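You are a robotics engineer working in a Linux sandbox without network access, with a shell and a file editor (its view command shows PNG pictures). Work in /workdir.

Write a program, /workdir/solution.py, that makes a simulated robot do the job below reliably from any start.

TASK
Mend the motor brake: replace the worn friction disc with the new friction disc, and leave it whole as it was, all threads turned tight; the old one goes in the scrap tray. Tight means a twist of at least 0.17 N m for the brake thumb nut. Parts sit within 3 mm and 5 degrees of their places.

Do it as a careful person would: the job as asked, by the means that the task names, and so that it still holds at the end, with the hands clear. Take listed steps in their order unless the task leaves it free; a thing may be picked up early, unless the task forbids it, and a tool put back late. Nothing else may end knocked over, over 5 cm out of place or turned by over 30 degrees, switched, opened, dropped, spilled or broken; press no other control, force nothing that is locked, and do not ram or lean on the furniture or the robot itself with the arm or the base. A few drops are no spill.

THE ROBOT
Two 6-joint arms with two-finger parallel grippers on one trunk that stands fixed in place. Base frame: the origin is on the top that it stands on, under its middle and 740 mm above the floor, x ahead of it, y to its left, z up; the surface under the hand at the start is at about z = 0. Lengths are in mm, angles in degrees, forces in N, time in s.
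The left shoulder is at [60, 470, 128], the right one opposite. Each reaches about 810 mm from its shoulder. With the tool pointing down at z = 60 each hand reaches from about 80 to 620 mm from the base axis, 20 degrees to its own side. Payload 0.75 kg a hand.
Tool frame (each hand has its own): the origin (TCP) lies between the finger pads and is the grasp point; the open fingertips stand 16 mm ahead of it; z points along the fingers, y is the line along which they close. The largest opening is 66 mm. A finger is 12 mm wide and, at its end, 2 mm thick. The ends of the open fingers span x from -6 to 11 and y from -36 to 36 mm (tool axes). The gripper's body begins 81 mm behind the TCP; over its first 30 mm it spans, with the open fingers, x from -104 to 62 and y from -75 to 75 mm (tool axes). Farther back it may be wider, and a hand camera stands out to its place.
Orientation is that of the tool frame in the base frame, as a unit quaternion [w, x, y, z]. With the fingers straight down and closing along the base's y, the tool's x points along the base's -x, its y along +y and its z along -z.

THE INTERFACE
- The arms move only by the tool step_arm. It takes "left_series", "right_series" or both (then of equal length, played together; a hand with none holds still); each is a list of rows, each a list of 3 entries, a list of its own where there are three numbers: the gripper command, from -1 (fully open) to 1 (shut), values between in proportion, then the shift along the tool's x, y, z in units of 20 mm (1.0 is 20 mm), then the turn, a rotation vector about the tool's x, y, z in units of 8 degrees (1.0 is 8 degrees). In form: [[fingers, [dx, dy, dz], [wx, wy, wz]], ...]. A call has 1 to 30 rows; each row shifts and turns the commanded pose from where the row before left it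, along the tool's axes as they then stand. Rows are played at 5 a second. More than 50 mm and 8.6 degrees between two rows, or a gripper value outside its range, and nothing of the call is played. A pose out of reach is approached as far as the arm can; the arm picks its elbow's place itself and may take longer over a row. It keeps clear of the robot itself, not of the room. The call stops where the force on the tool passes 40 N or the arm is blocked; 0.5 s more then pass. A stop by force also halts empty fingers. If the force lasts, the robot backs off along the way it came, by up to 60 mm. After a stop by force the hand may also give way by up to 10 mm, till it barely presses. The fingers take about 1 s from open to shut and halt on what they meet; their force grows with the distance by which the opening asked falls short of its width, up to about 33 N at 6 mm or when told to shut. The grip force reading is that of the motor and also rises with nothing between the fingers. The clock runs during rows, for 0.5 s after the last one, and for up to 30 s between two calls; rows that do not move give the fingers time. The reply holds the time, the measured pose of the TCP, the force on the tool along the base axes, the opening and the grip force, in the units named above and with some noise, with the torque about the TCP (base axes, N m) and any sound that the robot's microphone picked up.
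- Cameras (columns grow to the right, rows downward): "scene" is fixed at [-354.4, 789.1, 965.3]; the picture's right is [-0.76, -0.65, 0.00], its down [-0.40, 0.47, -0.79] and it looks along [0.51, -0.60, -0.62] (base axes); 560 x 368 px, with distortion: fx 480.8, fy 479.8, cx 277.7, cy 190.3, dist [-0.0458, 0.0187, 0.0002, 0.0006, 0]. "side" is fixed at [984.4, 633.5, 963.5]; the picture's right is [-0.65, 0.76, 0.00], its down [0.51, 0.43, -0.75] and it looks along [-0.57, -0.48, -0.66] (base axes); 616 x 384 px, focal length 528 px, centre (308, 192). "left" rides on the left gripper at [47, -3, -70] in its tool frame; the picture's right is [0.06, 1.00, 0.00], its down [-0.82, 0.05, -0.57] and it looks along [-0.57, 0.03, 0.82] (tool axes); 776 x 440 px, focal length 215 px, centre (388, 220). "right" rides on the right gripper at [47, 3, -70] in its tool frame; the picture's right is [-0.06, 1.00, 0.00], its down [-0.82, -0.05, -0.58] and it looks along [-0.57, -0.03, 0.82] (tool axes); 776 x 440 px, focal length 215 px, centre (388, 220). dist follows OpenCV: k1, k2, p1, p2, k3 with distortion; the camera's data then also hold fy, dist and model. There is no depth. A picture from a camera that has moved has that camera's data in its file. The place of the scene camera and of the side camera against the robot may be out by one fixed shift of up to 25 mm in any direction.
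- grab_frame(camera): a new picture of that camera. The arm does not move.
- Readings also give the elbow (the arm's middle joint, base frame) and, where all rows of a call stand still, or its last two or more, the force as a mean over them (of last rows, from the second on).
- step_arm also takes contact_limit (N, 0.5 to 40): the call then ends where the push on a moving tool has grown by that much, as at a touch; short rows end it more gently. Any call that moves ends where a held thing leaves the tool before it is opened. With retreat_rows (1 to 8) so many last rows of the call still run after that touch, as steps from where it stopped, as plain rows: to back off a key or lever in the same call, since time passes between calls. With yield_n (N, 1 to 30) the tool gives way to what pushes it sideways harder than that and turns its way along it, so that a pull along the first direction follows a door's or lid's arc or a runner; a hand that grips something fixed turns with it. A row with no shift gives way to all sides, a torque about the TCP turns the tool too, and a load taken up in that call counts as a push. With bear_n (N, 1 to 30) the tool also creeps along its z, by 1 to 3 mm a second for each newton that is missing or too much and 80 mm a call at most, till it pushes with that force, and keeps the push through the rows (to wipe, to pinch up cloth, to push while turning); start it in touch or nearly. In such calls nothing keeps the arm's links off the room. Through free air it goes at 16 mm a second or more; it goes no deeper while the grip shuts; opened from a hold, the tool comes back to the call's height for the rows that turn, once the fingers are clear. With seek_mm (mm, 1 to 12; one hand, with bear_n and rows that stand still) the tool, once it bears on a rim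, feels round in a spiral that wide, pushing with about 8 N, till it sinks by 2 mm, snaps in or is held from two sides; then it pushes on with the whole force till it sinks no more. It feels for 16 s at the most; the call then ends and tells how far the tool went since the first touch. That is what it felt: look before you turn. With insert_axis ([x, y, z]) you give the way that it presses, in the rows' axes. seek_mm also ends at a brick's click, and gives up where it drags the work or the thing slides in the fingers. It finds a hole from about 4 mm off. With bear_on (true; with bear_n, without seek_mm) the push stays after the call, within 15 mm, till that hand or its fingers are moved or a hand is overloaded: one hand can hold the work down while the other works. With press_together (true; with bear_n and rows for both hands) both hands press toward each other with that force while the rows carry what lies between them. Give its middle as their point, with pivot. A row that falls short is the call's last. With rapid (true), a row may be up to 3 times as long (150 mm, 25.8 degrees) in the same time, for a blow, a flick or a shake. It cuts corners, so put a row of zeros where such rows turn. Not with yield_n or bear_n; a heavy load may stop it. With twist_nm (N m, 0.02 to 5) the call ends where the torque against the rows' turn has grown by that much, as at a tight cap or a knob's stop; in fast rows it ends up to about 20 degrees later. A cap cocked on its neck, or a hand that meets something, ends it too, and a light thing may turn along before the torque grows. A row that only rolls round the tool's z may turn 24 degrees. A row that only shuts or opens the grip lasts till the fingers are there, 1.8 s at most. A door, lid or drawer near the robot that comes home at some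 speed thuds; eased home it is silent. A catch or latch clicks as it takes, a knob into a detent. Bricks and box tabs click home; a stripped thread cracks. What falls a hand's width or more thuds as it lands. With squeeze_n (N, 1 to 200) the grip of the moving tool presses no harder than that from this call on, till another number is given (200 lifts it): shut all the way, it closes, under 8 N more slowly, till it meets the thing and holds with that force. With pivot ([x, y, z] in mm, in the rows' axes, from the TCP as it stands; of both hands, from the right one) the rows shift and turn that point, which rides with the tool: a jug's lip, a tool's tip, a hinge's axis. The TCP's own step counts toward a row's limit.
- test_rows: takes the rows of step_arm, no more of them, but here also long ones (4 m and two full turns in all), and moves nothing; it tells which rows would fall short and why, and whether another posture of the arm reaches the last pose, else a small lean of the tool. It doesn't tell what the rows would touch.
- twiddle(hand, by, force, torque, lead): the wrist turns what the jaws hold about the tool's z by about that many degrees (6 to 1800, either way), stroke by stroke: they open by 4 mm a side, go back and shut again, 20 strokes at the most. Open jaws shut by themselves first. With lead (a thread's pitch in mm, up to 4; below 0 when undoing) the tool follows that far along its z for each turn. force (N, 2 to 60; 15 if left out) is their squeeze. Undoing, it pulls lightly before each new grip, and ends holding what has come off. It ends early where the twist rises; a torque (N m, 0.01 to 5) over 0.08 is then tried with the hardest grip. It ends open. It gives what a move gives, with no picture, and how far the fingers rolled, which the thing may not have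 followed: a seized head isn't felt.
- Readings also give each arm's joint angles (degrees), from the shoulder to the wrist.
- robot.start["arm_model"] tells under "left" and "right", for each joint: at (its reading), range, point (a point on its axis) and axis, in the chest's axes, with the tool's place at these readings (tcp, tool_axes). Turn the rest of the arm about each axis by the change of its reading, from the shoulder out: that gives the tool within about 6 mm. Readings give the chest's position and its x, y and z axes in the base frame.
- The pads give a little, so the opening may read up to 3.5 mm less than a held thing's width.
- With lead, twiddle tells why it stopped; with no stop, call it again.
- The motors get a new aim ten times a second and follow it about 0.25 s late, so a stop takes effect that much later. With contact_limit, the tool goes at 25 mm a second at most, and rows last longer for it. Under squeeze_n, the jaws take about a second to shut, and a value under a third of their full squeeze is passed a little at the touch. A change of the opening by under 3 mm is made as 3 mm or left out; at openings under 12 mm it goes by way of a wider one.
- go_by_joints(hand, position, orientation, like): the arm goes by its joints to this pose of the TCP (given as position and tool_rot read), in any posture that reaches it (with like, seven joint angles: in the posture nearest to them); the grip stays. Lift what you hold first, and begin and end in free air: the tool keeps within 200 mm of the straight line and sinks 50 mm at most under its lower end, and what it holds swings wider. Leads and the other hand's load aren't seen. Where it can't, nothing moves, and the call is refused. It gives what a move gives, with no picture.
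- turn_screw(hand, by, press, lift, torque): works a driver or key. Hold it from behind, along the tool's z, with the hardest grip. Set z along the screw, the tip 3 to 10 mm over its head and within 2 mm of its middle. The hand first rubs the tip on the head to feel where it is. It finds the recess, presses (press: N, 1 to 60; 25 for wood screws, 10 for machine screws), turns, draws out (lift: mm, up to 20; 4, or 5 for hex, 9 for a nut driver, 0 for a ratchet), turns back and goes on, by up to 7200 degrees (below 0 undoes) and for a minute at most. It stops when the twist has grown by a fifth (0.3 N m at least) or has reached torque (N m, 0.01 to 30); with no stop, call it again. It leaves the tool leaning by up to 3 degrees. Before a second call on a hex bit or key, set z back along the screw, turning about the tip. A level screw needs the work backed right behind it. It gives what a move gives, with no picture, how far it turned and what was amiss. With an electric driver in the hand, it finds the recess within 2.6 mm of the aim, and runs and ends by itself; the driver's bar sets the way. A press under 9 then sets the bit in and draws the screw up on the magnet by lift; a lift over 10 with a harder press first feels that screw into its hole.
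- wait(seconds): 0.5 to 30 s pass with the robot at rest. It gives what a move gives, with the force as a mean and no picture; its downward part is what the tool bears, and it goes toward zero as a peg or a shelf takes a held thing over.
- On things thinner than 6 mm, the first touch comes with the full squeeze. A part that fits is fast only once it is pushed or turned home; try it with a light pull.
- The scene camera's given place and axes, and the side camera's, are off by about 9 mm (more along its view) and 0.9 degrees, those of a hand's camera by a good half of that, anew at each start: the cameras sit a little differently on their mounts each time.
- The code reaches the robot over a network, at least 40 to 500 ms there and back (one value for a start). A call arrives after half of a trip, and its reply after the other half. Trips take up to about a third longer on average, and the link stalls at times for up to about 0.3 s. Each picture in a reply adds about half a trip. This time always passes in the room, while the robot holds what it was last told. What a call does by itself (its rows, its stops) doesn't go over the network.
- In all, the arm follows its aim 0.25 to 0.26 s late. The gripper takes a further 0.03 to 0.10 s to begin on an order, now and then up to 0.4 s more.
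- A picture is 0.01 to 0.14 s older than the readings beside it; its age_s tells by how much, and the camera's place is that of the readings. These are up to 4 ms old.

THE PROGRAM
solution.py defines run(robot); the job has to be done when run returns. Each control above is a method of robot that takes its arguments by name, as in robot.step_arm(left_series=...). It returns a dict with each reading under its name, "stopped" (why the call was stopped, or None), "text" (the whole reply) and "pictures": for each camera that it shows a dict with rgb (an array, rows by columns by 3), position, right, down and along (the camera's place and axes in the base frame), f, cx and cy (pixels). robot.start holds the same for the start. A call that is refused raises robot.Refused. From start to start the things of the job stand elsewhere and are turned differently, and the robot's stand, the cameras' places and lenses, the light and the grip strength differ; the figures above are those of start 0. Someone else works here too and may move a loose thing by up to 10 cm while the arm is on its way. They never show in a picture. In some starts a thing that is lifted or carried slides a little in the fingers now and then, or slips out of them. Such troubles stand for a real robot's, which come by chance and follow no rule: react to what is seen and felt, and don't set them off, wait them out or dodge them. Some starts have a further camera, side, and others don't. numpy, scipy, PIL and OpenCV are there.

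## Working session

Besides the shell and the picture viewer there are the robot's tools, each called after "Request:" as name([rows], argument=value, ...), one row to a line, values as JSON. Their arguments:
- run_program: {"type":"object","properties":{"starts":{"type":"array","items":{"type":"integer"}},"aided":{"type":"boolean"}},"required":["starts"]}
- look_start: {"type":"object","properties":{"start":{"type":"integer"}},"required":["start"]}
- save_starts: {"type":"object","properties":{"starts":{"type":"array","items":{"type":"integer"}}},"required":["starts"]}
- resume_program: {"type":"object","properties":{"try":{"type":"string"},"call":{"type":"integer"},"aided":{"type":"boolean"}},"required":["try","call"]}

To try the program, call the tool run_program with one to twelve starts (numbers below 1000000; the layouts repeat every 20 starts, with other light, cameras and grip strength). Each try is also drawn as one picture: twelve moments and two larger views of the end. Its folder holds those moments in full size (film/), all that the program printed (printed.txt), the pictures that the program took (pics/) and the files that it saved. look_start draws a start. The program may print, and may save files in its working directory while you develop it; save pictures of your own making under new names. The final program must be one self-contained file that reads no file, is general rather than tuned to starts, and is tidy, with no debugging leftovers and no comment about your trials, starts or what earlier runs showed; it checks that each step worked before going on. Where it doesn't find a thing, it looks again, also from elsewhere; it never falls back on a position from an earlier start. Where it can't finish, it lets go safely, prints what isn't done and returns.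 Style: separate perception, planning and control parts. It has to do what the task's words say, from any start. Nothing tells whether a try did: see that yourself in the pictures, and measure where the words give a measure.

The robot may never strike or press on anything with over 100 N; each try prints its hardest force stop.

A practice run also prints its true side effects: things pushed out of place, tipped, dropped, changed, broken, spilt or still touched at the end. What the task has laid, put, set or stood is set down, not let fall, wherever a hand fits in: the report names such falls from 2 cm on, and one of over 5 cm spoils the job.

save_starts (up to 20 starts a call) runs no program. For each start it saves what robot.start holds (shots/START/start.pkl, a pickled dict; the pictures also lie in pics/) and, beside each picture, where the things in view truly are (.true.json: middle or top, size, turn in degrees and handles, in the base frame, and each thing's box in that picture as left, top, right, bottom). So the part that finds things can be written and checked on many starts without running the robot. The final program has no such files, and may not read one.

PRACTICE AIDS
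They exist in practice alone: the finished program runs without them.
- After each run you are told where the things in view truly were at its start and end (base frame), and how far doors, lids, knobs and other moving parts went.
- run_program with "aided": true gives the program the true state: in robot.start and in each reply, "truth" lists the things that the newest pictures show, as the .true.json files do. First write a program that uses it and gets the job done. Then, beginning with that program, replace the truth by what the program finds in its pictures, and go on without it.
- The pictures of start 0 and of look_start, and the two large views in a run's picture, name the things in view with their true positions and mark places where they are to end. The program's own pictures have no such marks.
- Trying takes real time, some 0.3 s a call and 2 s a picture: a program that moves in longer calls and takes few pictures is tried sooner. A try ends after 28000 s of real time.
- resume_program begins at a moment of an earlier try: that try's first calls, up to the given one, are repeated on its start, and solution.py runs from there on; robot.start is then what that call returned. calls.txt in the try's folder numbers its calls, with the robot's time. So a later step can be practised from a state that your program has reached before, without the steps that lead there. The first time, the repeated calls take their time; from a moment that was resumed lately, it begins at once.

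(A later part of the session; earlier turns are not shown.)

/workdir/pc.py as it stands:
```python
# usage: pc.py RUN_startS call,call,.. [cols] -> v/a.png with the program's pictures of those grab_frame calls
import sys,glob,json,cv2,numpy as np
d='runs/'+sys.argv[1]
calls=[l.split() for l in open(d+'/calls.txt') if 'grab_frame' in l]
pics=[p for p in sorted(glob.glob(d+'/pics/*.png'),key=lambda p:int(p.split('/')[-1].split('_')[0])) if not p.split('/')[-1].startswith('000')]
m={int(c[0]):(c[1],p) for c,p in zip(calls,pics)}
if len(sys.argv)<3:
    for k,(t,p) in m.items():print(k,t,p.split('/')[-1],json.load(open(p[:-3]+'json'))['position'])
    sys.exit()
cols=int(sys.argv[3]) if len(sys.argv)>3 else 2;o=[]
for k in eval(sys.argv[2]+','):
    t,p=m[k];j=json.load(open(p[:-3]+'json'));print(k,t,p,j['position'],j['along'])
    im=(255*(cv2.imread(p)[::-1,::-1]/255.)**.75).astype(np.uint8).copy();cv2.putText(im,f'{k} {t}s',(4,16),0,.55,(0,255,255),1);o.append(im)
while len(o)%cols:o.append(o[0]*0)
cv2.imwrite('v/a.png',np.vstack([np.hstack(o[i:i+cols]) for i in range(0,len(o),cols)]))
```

Request:
run_program(starts=[212,213,214,215,216,217,218,219,220,227,230,231])

```text
start 212: the program ran to its end; ended at 1568 s after 715 calls; force stops 0; side effects: none; picture: runs/034_start212/film.png
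truly, at the start (base frame, mm): new friction disc middle [241.0, 245.0, 17.0], turned -71.0 degrees; brake armature middle [245.0, 50.0, 71.0], turned -90.0 degrees; brake magnet middle [245.0, 50.0, 89.0], turned -90.0 degrees; brake thumb nut middle [245.0, 91.0, 109.0], turned -90.0 degrees; brake thumb nut middle [245.0, 9.0, 109.0], turned -90.0 degrees; white brake fan middle [245.0, 50.0, 138.0], turned -90.0 degrees; worn friction disc middle [245.0, 50.0, 63.0], turned -90.0 degrees; scrap top [245.0, -200.0, 5.0], turned -90.0 degrees; brake leaflet middle [432.0, 350.0, 133.0], turned -85.0 degrees; scrap tray middle [245.0, -200.0, 18.0], turned -90.0 degrees
truly, at the end (base frame, mm): new friction disc middle [245.0, 50.0, 63.0], turned -90.0 degrees; brake armature middle [245.0, 50.0, 71.0], turned -91.0 degrees; brake magnet middle [245.0, 50.0, 89.0], turned -90.0 degrees; brake thumb nut middle [245.0, 9.0, 109.0], turned -124.0 degrees; white brake fan middle [245.0, 50.0, 138.0], turned -90.0 degrees; worn friction disc middle [243.0, -192.0, 10.0], turned -122.0 degrees; scrap top [245.0, -200.0, 5.0], turned -90.0 degrees; brake leaflet middle [432.0, 350.0, 133.0], turned -85.0 degrees; scrap tray middle [245.0, -200.0, 18.0], turned -90.0 degrees
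Trouble: the armature is not where it was.
The right thumb nut is tight at 0.24 N m.
The left thumb nut is tight at 0.27 N m.

start 213: the program ran to its end; ended at 1429 s after 734 calls; force stops 0; side effects: none; picture: runs/034_start213/film.png
truly, at the start (base frame, mm): new friction disc middle [295.0, 200.0, 17.0], turned -76.0 degrees; brake armature middle [295.0, 0.0, 71.0], turned -90.0 degrees; brake magnet middle [295.0, 0.0, 89.0], turned -90.0 degrees; brake thumb nut middle [295.0, 41.0, 109.0], turned -90.0 degrees; brake thumb nut middle [295.0, -41.0, 109.0], turned -90.0 degrees; white brake fan middle [295.0, 0.0, 138.0], turned -90.0 degrees; worn friction disc middle [295.0, 0.0, 63.0], turned -90.0 degrees; scrap top [295.0, -250.0, 5.0], turned -90.0 degrees; scrap tray middle [295.0, -250.0, 18.0], turned -90.0 degrees; brake leaflet middle [574.0, 75.0, 133.0], turned -85.0 degrees
truly, at the end (base frame, mm): new friction disc middle [295.0, 0.0, 63.0], turned -89.0 degrees; brake armature middle [295.0, -1.0, 71.0], turned -90.0 degrees; brake magnet middle [295.0, -1.0, 89.0], turned -90.0 degrees; brake thumb nut middle [295.0, 41.0, 109.0], turned 58.0 degrees; brake thumb nut middle [295.0, -41.0, 109.0], turned -106.0 degrees; white brake fan middle [295.0, 0.0, 138.0], turned -90.0 degrees; worn friction disc middle [302.0, -252.0, 10.0], turned -139.0 degrees; scrap top [296.0, -251.0, 5.0], turned -90.0 degrees; scrap tray middle [296.0, -251.0, 18.0], turned -90.0 degrees
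The right thumb nut is tight at 0.27 N m.
Trouble: the left thumb nut has left the fingers.
The left thumb nut is tight at 0.28 N m.

start 214: the program ran to its end; ended at 1372 s after 677 calls; force stops 0; side effects: none; picture: runs/034_start214/film.png
truly, at the start (base frame, mm): new friction disc middle [295.0, 150.0, 17.0], turned -76.0 degrees; brake armature middle [295.0, -50.0, 71.0], turned -90.0 degrees; brake magnet middle [295.0, -50.0, 89.0], turned -90.0 degrees; brake thumb nut middle [295.0, -9.0, 109.0], turned -90.0 degrees; brake thumb nut middle [295.0, -91.0, 109.0], turned -90.0 degrees; white brake fan middle [295.0, -50.0, 138.0], turned -90.0 degrees; worn friction disc middle [295.0, -50.0, 63.0], turned -90.0 degrees; scrap top [295.0, -300.0, 5.0], turned -90.0 degrees; scrap tray middle [295.0, -300.0, 18.0], turned -90.0 degrees; brake leaflet middle [582.0, -5.0, 133.0], turned -94.0 degrees
truly, at the end (base frame, mm): new friction disc middle [295.0, -50.0, 63.0], turned -90.0 degrees; brake armature middle [295.0, -50.0, 71.0], turned -90.0 degrees; brake magnet middle [295.0, -50.0, 89.0], turned -90.0 degrees; brake thumb nut middle [295.0, -9.0, 109.0], turned -129.0 degrees; brake thumb nut middle [295.0, -91.0, 109.0], turned -120.0 degrees; white brake fan middle [295.0, -50.0, 138.0], turned -90.0 degrees; worn friction disc middle [294.0, -295.0, 10.0], turned -144.0 degrees; scrap top [295.0, -300.0, 5.0], turned -90.0 degrees; scrap tray middle [295.0, -300.0, 18.0], turned -90.0 degrees
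The right thumb nut is tight at 0.27 N m.
The left thumb nut is tight at 0.29 N m.

start 215: the program ran to its end; ended at 1266 s after 634 calls; force stops 0; side effects: none; picture: runs/034_start215/film.png
truly, at the start (base frame, mm): new friction disc middle [295.0, 200.0, 17.0], turned -76.0 degrees; brake armature middle [295.0, 0.0, 71.0], turned -90.0 degrees; brake magnet middle [295.0, 0.0, 89.0], turned -90.0 degrees; brake thumb nut middle [295.0, 41.0, 109.0], turned -90.0 degrees; brake thumb nut middle [295.0, -41.0, 109.0], turned -90.0 degrees; white brake fan middle [295.0, 0.0, 138.0], turned -90.0 degrees; worn friction disc middle [295.0, 0.0, 63.0], turned -90.0 degrees; scrap top [295.0, -250.0, 5.0], turned -90.0 degrees; scrap tray middle [295.0, -250.0, 18.0], turned -90.0 degrees; brake leaflet middle [519.0, 193.0, 133.0], turned -89.0 degrees
truly, at the end (base frame, mm): new friction disc middle [295.0, 0.0, 63.0], turned -91.0 degrees; brake armature middle [295.0, 0.0, 71.0], turned -90.0 degrees; brake magnet middle [294.0, 0.0, 89.0], turned -90.0 degrees; brake thumb nut middle [295.0, 41.0, 109.0], turned -140.0 degrees; brake thumb nut middle [295.0, -41.0, 109.0], turned -129.0 degrees; white brake fan middle [295.0, 0.0, 138.0], turned -90.0 degrees; worn friction disc middle [294.0, -243.0, 10.0], turned -136.0 degrees; scrap top [296.0, -250.0, 5.0], turned -90.0 degrees; scrap tray middle [296.0, -250.0, 18.0], turned -90.0 degrees; brake leaflet middle [519.0, 193.0, 133.0], turned -89.0 degrees
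The right thumb nut is tight at 0.26 N m.
The left thumb nut is tight at 0.27 N m.

start 216: the program ran to its end; ended at 1362 s after 655 calls; force stops 0; side effects: none; picture: runs/034_start216/film.png
truly, at the start (base frame, mm): new friction disc middle [292.0, 308.0, 17.0], turned -74.0 degrees; brake armature middle [295.0, 100.0, 71.0], turned -90.0 degrees; brake magnet middle [295.0, 100.0, 89.0], turned -90.0 degrees; brake thumb nut middle [295.0, 141.0, 109.0], turned -90.0 degrees; brake thumb nut middle [295.0, 59.0, 109.0], turned -90.0 degrees; white brake fan middle [295.0, 100.0, 138.0], turned -90.0 degrees; worn friction disc middle [295.0, 100.0, 63.0], turned -90.0 degrees; scrap top [295.0, -150.0, 5.0], turned -90.0 degrees; brake leaflet middle [562.0, 161.0, 133.0], turned -99.0 degrees; hex nut middle [615.0, -503.0, 11.0], turned -80.0 degrees
truly, at the end (base frame, mm): new friction disc middle [295.0, 100.0, 63.0], turned -90.0 degrees; brake armature middle [295.0, 100.0, 71.0], turned -90.0 degrees; brake magnet middle [295.0, 100.0, 89.0], turned -90.0 degrees; brake thumb nut middle [295.0, 141.0, 109.0], turned 162.0 degrees; brake thumb nut middle [295.0, 59.0, 109.0], turned -127.0 degrees; white brake fan middle [295.0, 100.0, 138.0], turned -90.0 degrees; worn friction disc middle [298.0, -149.0, 10.0], turned -127.0 degrees; scrap top [296.0, -150.0, 5.0], turned -90.0 degrees; scrap tray middle [296.0, -150.0, 18.0], turned -90.0 degrees; brake leaflet middle [562.0, 161.0, 133.0], turned -99.0 degrees
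The right thumb nut is tight at 0.25 N m.
The left thumb nut is tight at 0.31 N m.

start 217: the program ran to its end; ended at 1382 s after 659 calls; force stops 0; side effects: none; picture: runs/034_start217/film.png
truly, at the start (base frame, mm): new friction disc middle [254.0, 256.0, 17.0], turned -76.0 degrees; brake armature middle [245.0, 50.0, 71.0], turned -90.0 degrees; brake magnet middle [245.0, 50.0, 89.0], turned -90.0 degrees; brake thumb nut middle [245.0, 91.0, 109.0], turned -90.0 degrees; brake thumb nut middle [245.0, 9.0, 109.0], turned -90.0 degrees; white brake fan middle [245.0, 50.0, 138.0], turned -90.0 degrees; worn friction disc middle [245.0, 50.0, 63.0], turned -90.0 degrees; scrap top [245.0, -200.0, 5.0], turned -90.0 degrees; scrap tray middle [245.0, -200.0, 18.0], turned -90.0 degrees; brake leaflet middle [501.0, 87.0, 133.0], turned -80.0 degrees
truly, at the end (base frame, mm): new friction disc middle [245.0, 50.0, 63.0], turned -90.0 degrees; brake armature middle [245.0, 50.0, 71.0], turned -89.0 degrees; brake magnet middle [245.0, 50.0, 89.0], turned -90.0 degrees; brake thumb nut middle [245.0, 91.0, 109.0], turned -130.0 degrees; brake thumb nut middle [245.0, 9.0, 109.0], turned -137.0 degrees; white brake fan middle [245.0, 50.0, 138.0], turned -90.0 degrees; worn friction disc middle [244.0, -193.0, 10.0], turned -126.0 degrees; scrap top [245.0, -200.0, 5.0], turned -90.0 degrees; scrap tray middle [245.0, -200.0, 18.0], turned -90.0 degrees; brake leaflet middle [501.0, 87.0, 133.0], turned -80.0 degrees
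The right thumb nut is tight at 0.29 N m.
The left thumb nut is tight at 0.27 N m.

start 218: the program ran to its end; ended at 1451 s after 730 calls; force stops 0; side effects: none; picture: runs/034_start218/film.png
truly, at the start (base frame, mm): new friction disc middle [239.0, 249.0, 17.0], turned -70.0 degrees; brake armature middle [245.0, 50.0, 71.0], turned -90.0 degrees; brake magnet middle [245.0, 50.0, 89.0], turned -90.0 degrees; brake thumb nut middle [245.0, 91.0, 109.0], turned -90.0 degrees; brake thumb nut middle [245.0, 9.0, 109.0], turned -90.0 degrees; white brake fan middle [245.0, 50.0, 138.0], turned -90.0 degrees; worn friction disc middle [245.0, 50.0, 63.0], turned -90.0 degrees; scrap top [245.0, -200.0, 5.0], turned -90.0 degrees; scrap tray middle [245.0, -200.0, 18.0], turned -90.0 degrees; brake leaflet middle [503.0, 318.0, 133.0], turned -105.0 degrees
truly, at the end (base frame, mm): new friction disc middle [245.0, 50.0, 63.0], turned -30.0 degrees; brake armature middle [245.0, 49.0, 71.0], turned -90.0 degrees; brake magnet middle [245.0, 50.0, 89.0], turned -90.0 degrees; brake thumb nut middle [245.0, 91.0, 109.0], turned 174.0 degrees; brake thumb nut middle [245.0, 9.0, 109.0], turned -110.0 degrees; white brake fan middle [245.0, 50.0, 138.0], turned -90.0 degrees; worn friction disc middle [241.0, -199.0, 10.0], turned -124.0 degrees; scrap top [246.0, -199.0, 5.0], turned -90.0 degrees; scrap tray middle [246.0, -199.0, 18.0], turned -90.0 degrees; brake leaflet middle [503.0, 318.0, 133.0], turned -105.0 degrees
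Trouble: the magnet is not where it was.
The right thumb nut is tight at 0.32 N m.
The left thumb nut is tight at 0.28 N m.

start 219: the program ran to its end; ended at 1314 s after 645 calls; force stops 0; side effects: none; picture: runs/034_start219/film.png
truly, at the start (base frame, mm): new friction disc middle [195.0, 200.0, 17.0], turned -76.0 degrees; brake armature middle [195.0, 0.0, 71.0], turned -90.0 degrees; brake magnet middle [195.0, 0.0, 89.0], turned -90.0 degrees; brake thumb nut middle [195.0, 41.0, 109.0], turned -90.0 degrees; brake thumb nut middle [195.0, -41.0, 109.0], turned -90.0 degrees; white brake fan middle [195.0, 0.0, 138.0], turned -90.0 degrees; scrap top [195.0, -250.0, 5.0], turned -90.0 degrees; scrap tray middle [195.0, -250.0, 18.0], turned -90.0 degrees; brake leaflet middle [516.0, 126.0, 133.0], turned -102.0 degrees
truly, at the end (base frame, mm): new friction disc middle [195.0, 0.0, 63.0], turned -90.0 degrees; brake armature middle [195.0, 0.0, 71.0], turned -90.0 degrees; brake magnet middle [195.0, 0.0, 89.0], turned -90.0 degrees; brake thumb nut middle [195.0, 41.0, 109.0], turned -136.0 degrees; brake thumb nut middle [195.0, -41.0, 109.0], turned -80.0 degrees; white brake fan middle [195.0, 0.0, 138.0], turned -90.0 degrees; worn friction disc middle [202.0, -252.0, 10.0], turned -123.0 degrees; scrap top [195.0, -250.0, 5.0], turned -90.0 degrees; scrap tray middle [195.0, -250.0, 18.0], turned -90.0 degrees; brake leaflet middle [516.0, 126.0, 133.0], turned -102.0 degrees; slot nut middle [515.0, -478.0, 15.0], turned -80.0 degrees
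The right thumb nut is tight at 0.28 N m.
The left thumb nut is tight at 0.26 N m.

start 220: the program ran to its end; ended at 1300 s after 668 calls; force stops 0; side effects: none; picture: runs/034_start220/film.png
truly, at the start (base frame, mm): new friction disc middle [295.0, 200.0, 17.0], turned -76.0 degrees; brake armature middle [295.0, 0.0, 71.0], turned -90.0 degrees; brake magnet middle [295.0, 0.0, 89.0], turned -90.0 degrees; brake thumb nut middle [295.0, 41.0, 109.0], turned -90.0 degrees; brake thumb nut middle [295.0, -41.0, 109.0], turned -90.0 degrees; white brake fan middle [295.0, 0.0, 138.0], turned -90.0 degrees; worn friction disc middle [295.0, 0.0, 63.0], turned -90.0 degrees; scrap top [295.0, -250.0, 5.0], turned -90.0 degrees; scrap tray middle [295.0, -250.0, 18.0], turned -90.0 degrees; brake leaflet middle [513.0, 271.0, 133.0], turned -85.0 degrees
truly, at the end (base frame, mm): new friction disc middle [295.0, 0.0, 63.0], turned -90.0 degrees; brake armature middle [295.0, 0.0, 71.0], turned -90.0 degrees; brake magnet middle [295.0, 0.0, 89.0], turned -90.0 degrees; brake thumb nut middle [295.0, 41.0, 109.0], turned -156.0 degrees; brake thumb nut middle [295.0, -41.0, 109.0], turned 180.0 degrees; white brake fan middle [295.0, 0.0, 138.0], turned -90.0 degrees; worn friction disc middle [303.0, -251.0, 10.0], turned -138.0 degrees; scrap top [295.0, -250.0, 5.0], turned -90.0 degrees; scrap tray middle [295.0, -250.0, 18.0], turned -90.0 degrees; brake leaflet middle [513.0, 271.0, 133.0], turned -85.0 degrees
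The right thumb nut is tight at 0.26 N m.
The left thumb nut is tight at 0.29 N m.

start 227: the program ran to its end; ended at 1427 s after 680 calls; force stops 0; side effects: none; picture: runs/034_start227/film.png
truly, at the start (base frame, mm): new friction disc middle [202.0, 303.0, 17.0], turned -76.0 degrees; brake armature middle [195.0, 100.0, 71.0], turned -90.0 degrees; brake magnet middle [195.0, 100.0, 89.0], turned -90.0 degrees; brake thumb nut middle [195.0, 59.0, 109.0], turned -90.0 degrees; white brake fan middle [195.0, 100.0, 138.0], turned -90.0 degrees; worn friction disc middle [195.0, 100.0, 63.0], turned -90.0 degrees; scrap top [195.0, -150.0, 5.0], turned -90.0 degrees; brake leaflet middle [428.0, 245.0, 133.0], turned -106.0 degrees; hex nut middle [515.0, -503.0, 11.0], turned -80.0 degrees; slot nut middle [515.0, -378.0, 15.0], turned -80.0 degrees; slot nut middle [535.0, -424.0, 15.0], turned -53.0 degrees; hex nut middle [535.0, -549.0, 11.0], turned -53.0 degrees; parts bin middle [565.0, -525.0, 40.0], turned -90.0 degrees; parts bin middle [565.0, -400.0, 40.0], turned -90.0 degrees; hex nut middle [575.0, -513.0, 11.0], turned -68.0 degrees; slot nut middle [575.0, -388.0, 15.0], turned -68.0 degrees
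truly, at the end (base frame, mm): new friction disc middle [195.0, 100.0, 63.0], turned -90.0 degrees; brake armature middle [195.0, 100.0, 71.0], turned -90.0 degrees; brake magnet middle [195.0, 99.0, 89.0], turned -90.0 degrees; brake thumb nut middle [195.0, 141.0, 109.0], turned -141.0 degrees; brake thumb nut middle [195.0, 59.0, 109.0], turned -131.0 degrees; white brake fan middle [195.0, 100.0, 138.0], turned -90.0 degrees; worn friction disc middle [202.0, -150.0, 10.0], turned -114.0 degrees; scrap top [192.0, -147.0, 5.0], turned -90.0 degrees; brake leaflet middle [428.0, 245.0, 133.0], turned -106.0 degrees; scrap tray middle [192.0, -147.0, 18.0], turned -90.0 degrees; slot nut middle [515.0, -378.0, 15.0], turned -80.0 degrees; slot nut middle [535.0, -424.0, 15.0], turned -53.0 degrees; parts bin middle [565.0, -400.0, 40.0], turned -90.0 degrees
The right thumb nut is tight at 0.30 N m.
The left thumb nut is tight at 0.29 N m.

start 230: the program ran to its end; ended at 1437 s after 676 calls; force stops 0; side effects: none; picture: runs/034_start230/film.png
truly, at the start (base frame, mm): new friction disc middle [292.0, 145.0, 17.0], turned -78.0 degrees; brake armature middle [295.0, -50.0, 71.0], turned -90.0 degrees; brake magnet middle [295.0, -50.0, 89.0], turned -90.0 degrees; brake thumb nut middle [295.0, -9.0, 109.0], turned -90.0 degrees; brake thumb nut middle [295.0, -91.0, 109.0], turned -90.0 degrees; white brake fan middle [295.0, -50.0, 138.0], turned -90.0 degrees; worn friction disc middle [295.0, -50.0, 63.0], turned -90.0 degrees; scrap top [295.0, -300.0, 5.0], turned -90.0 degrees; scrap tray middle [295.0, -300.0, 18.0], turned -90.0 degrees
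truly, at the end (base frame, mm): new friction disc middle [295.0, -50.0, 63.0], turned -90.0 degrees; brake armature middle [295.0, -50.0, 71.0], turned -90.0 degrees; brake magnet middle [295.0, -51.0, 89.0], turned -90.0 degrees; brake thumb nut middle [295.0, -9.0, 109.0], turned 176.0 degrees; brake thumb nut middle [295.0, -91.0, 109.0], turned -118.0 degrees; white brake fan middle [295.0, -50.0, 138.0], turned -90.0 degrees; worn friction disc middle [293.0, -296.0, 10.0], turned -148.0 degrees; scrap top [295.0, -300.0, 5.0], turned -90.0 degrees; scrap tray middle [295.0, -300.0, 18.0], turned -90.0 degrees; brake leaflet middle [493.0, 121.0, 133.0], turned -89.0 degrees
Trouble: the magnet has left the fingers.
The right thumb nut is tight at 0.30 N m.
The left thumb nut is tight at 0.28 N m.

start 231: the program ran to its end; ended at 1490 s after 672 calls; force stops 0; side effects: none; picture: runs/034_start231/film.png
truly, at the start (base frame, mm): new friction disc middle [296.0, 194.0, 17.0], turned -84.0 degrees; brake armature middle [295.0, 0.0, 71.0], turned -90.0 degrees; brake magnet middle [295.0, 0.0, 89.0], turned -90.0 degrees; brake thumb nut middle [295.0, 41.0, 109.0], turned -90.0 degrees; brake thumb nut middle [295.0, -41.0, 109.0], turned -90.0 degrees; white brake fan middle [295.0, 0.0, 138.0], turned -90.0 degrees; worn friction disc middle [295.0, 0.0, 63.0], turned -90.0 degrees; scrap top [295.0, -250.0, 5.0], turned -90.0 degrees; scrap tray middle [295.0, -250.0, 18.0], turned -90.0 degrees; brake leaflet middle [530.0, 95.0, 133.0], turned -101.0 degrees
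truly, at the end (base frame, mm): new friction disc middle [295.0, 0.0, 63.0], turned -30.0 degrees; brake armature middle [295.0, 0.0, 71.0], turned -90.0 degrees; brake magnet middle [295.0, 1.0, 89.0], turned -90.0 degrees; brake thumb nut middle [295.0, 41.0, 109.0], turned 162.0 degrees; brake thumb nut middle [295.0, -41.0, 109.0], turned -117.0 degrees; white brake fan middle [295.0, 0.0, 138.0], turned -90.0 degrees; worn friction disc middle [292.0, -244.0, 10.0], turned -137.0 degrees; scrap top [296.0, -249.0, 5.0], turned -90.0 degrees; scrap tray middle [296.0, -249.0, 18.0], turned -90.0 degrees; brake leaflet middle [530.0, 95.0, 133.0], turned -101.0 degrees
The right thumb nut is tight at 0.25 N m.
The left thumb nut is tight at 0.29 N m.
```

```bash
cd /workdir && cmp solution.py runs/034_start212/solution.py && echo same && for s in 212 213; do echo == $s; python3 pc.py 034_start$s | tail -22; done
```

```text
same
== 212
436 955.5 488_left.png [103.1, 222.1, 163.9]
438 959.2 490_left.png [102.8, 222.5, 110.0]
445 975.4 498_left.png [235.8, 49.4, 218.7]
447 977.6 500_left.png [236.0, 50.5, 211.1]
456 992.4 509_left.png [235.7, 49.3, 221.2]
459 995.9 512_left.png [236.0, 48.3, 241.3]
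461 998.2 514_left.png [235.8, 48.2, 217.5]
568 1242.2 625_left.png [252.1, 47.4, 214.9]
571 1248.7 628_left.png [62.6, 277.2, 163.7]
573 1252.8 631_left.png [62.8, 277.8, 109.3]
580 1269.8 638_left.png [236.5, 128.4, 220.3]
582 1272.0 640_left.png [236.2, 129.6, 211.2]
594 1291.9 652_left.png [236.5, 128.9, 221.2]
597 1295.4 655_left.png [236.9, 131.3, 237.8]
599 1297.9 657_left.png [236.8, 131.7, 217.1]
681 1500.1 742_left.png [227.5, 130.3, 211.3]
683 1503.2 744_left.png [236.7, 88.9, 254.2]
686 1510.0 747_left.png [246.8, 413.7, 172.6]
688 1513.0 749_left.png [245.5, 413.5, 126.9]
696 1531.7 757_left.png [236.0, 88.6, 252.2]
698 1533.9 759_left.png [236.1, 88.4, 245.6]
714 1561.9 776_left.png [235.4, 87.1, 251.9]
== 213
527 1022.9 583_right.png [299.7, -89.6, 212.6]
531 1033.5 587_left.png [160.9, 180.3, 165.3]
533 1036.6 589_left.png [161.2, 184.8, 116.0]
548 1061.7 604_left.png [179.2, 322.0, 366.4]
549 1062.7 605_left.png [179.2, 322.0, 366.3]
552 1068.7 609_left.png [138.7, 212.8, 177.2]
554 1071.9 611_left.png [137.9, 209.8, 114.0]
588 1136.0 646_left.png [220.6, 253.9, 140.9]
591 1142.9 649_left.png [178.4, 253.4, 179.2]
593 1146.3 651_left.png [177.5, 253.6, 115.9]
600 1159.8 658_left.png [295.8, 87.0, 224.7]
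602 1161.6 660_left.png [295.2, 88.3, 213.9]
611 1174.1 669_left.png [296.7, 86.5, 226.7]
614 1176.7 672_left.png [295.0, 87.0, 242.1]
616 1178.4 674_left.png [295.1, 87.6, 220.1]
705 1370.4 766_left.png [297.7, 87.4, 217.0]
708 1380.5 769_right.png [293.7, -57.2, 251.8]
711 1386.5 773_right.png [407.2, -294.3, 167.4]
713 1388.9 775_right.png [408.9, -292.7, 122.6]
720 1404.4 782_right.png [294.1, -58.2, 252.0]
722 1406.1 784_right.png [293.9, -57.4, 242.2]
733 1424.0 795_right.png [293.2, -58.1, 248.0]
```

View /workdir/runs/034_start212/film.png

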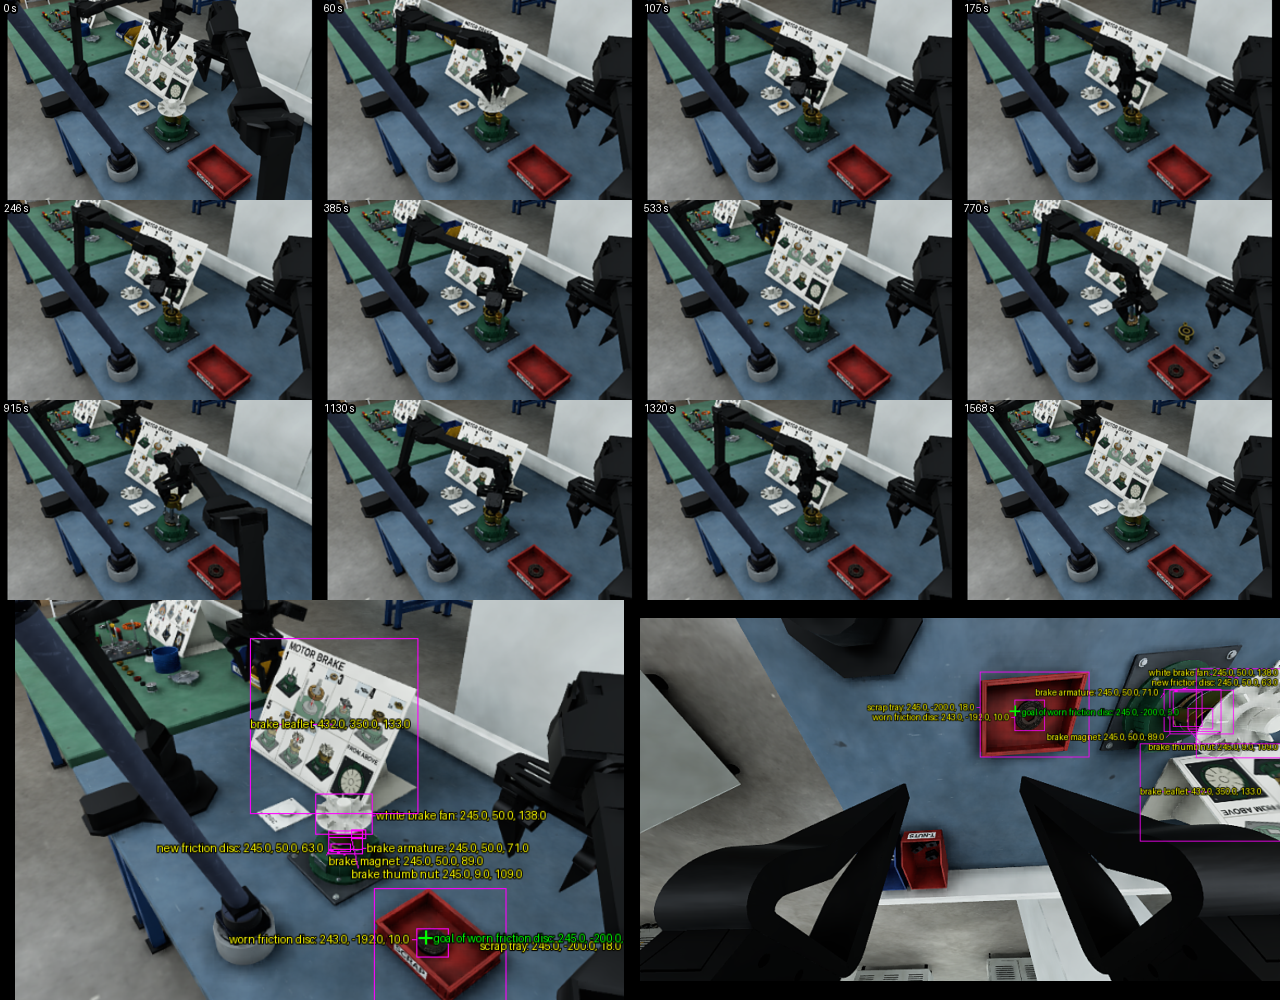

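```bash
cd /workdir && python3 pc.py 034_start212 681,683 && cp v/a.png v/b.png && python3 pc.py 034_start213 705,708 && python3 -c "
import cv2,numpy as np
a,b=cv2.imread('v/b.png'),cv2.imread('v/a.png')
cv2.imwrite('v/a.png',np.vstack([np.hstack([cv2.resize(im[150:440,x+200:x+580],None,fx=2,fy=2,interpolation=cv2.INTER_CUBIC) for x in(0,776)]) for im in(a,b)]))"; python3 fin.py && cmp solution.py runs/034_start231/solution.py && echo "final = tested"
```

```text
681 1500.1 runs/034_start212/pics/742_left.png [227.5, 130.3, 211.3] [0.1462, -0.6104, -0.7785]
683 1503.2 runs/034_start212/pics/744_left.png [236.7, 88.9, 254.2] [0.0508, -0.616, -0.7861]
705 1370.4 runs/034_start213/pics/766_left.png [297.7, 87.4, 217.0] [0.0303, -0.5443, -0.8383]
708 1380.5 runs/034_start213/pics/769_right.png [293.7, -57.2, 251.8] [0.0255, 0.6786, -0.7341]
1757 lines; longest 120 ; over 120: 0
final = tested
```

View /workdir/v/a.png

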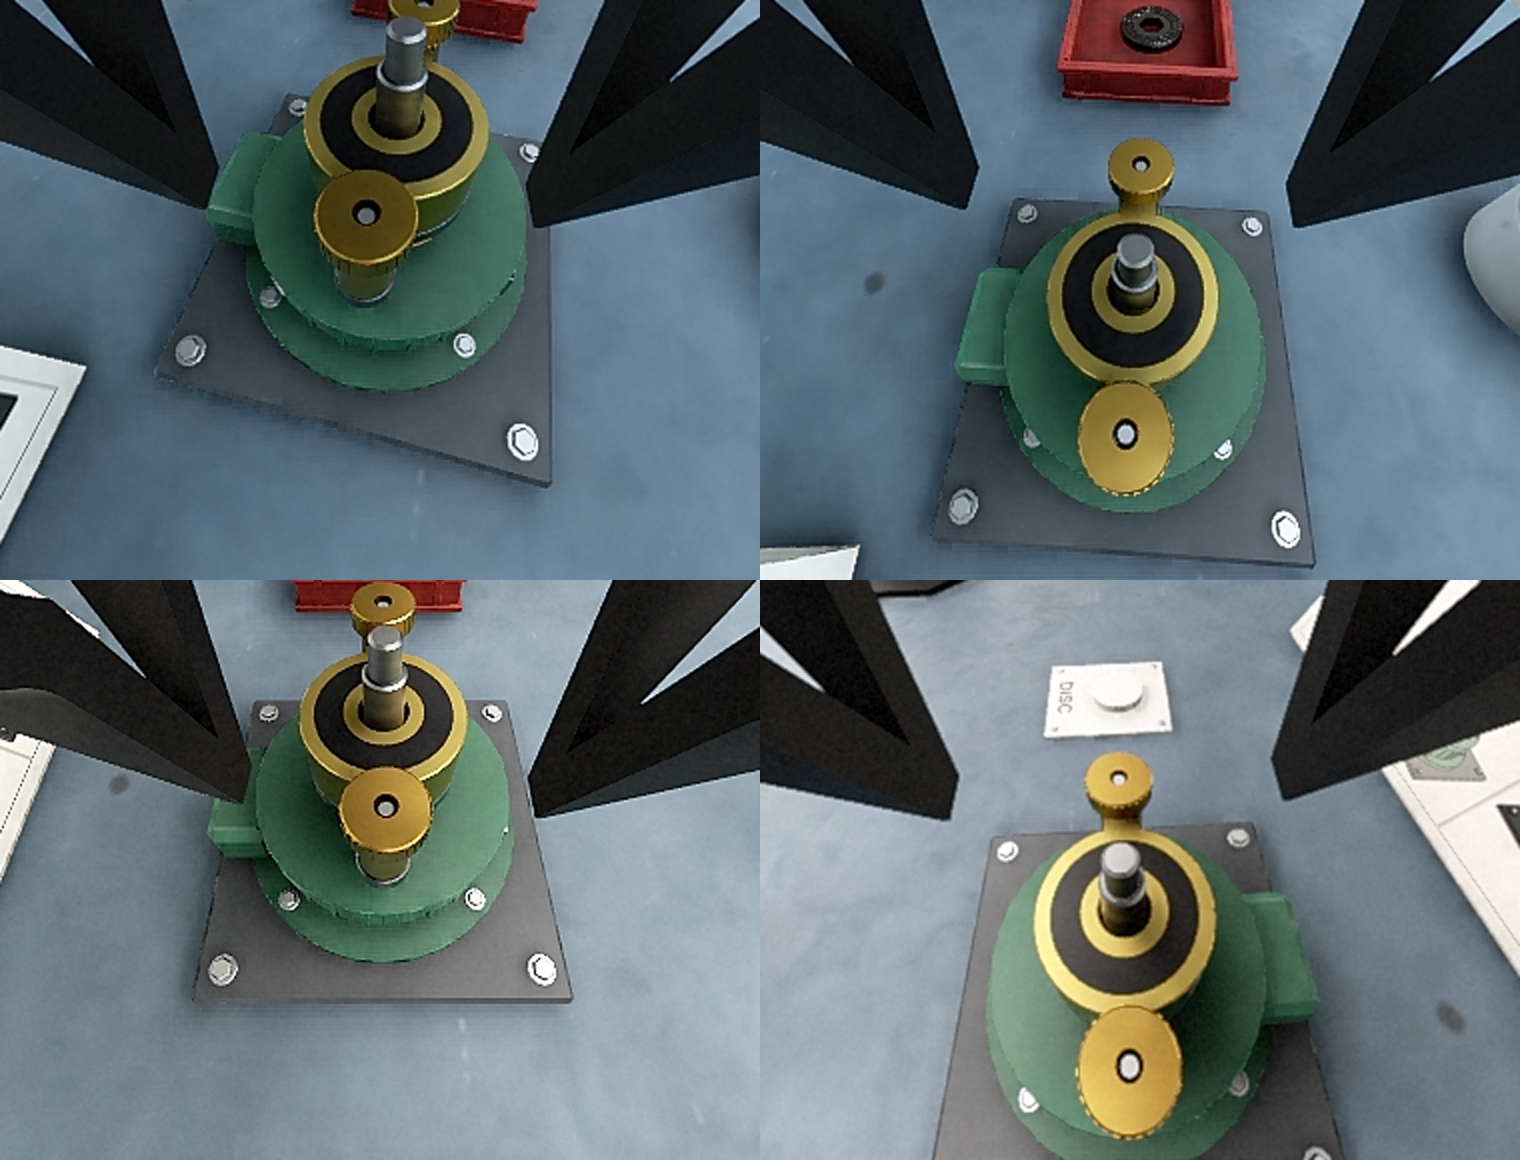

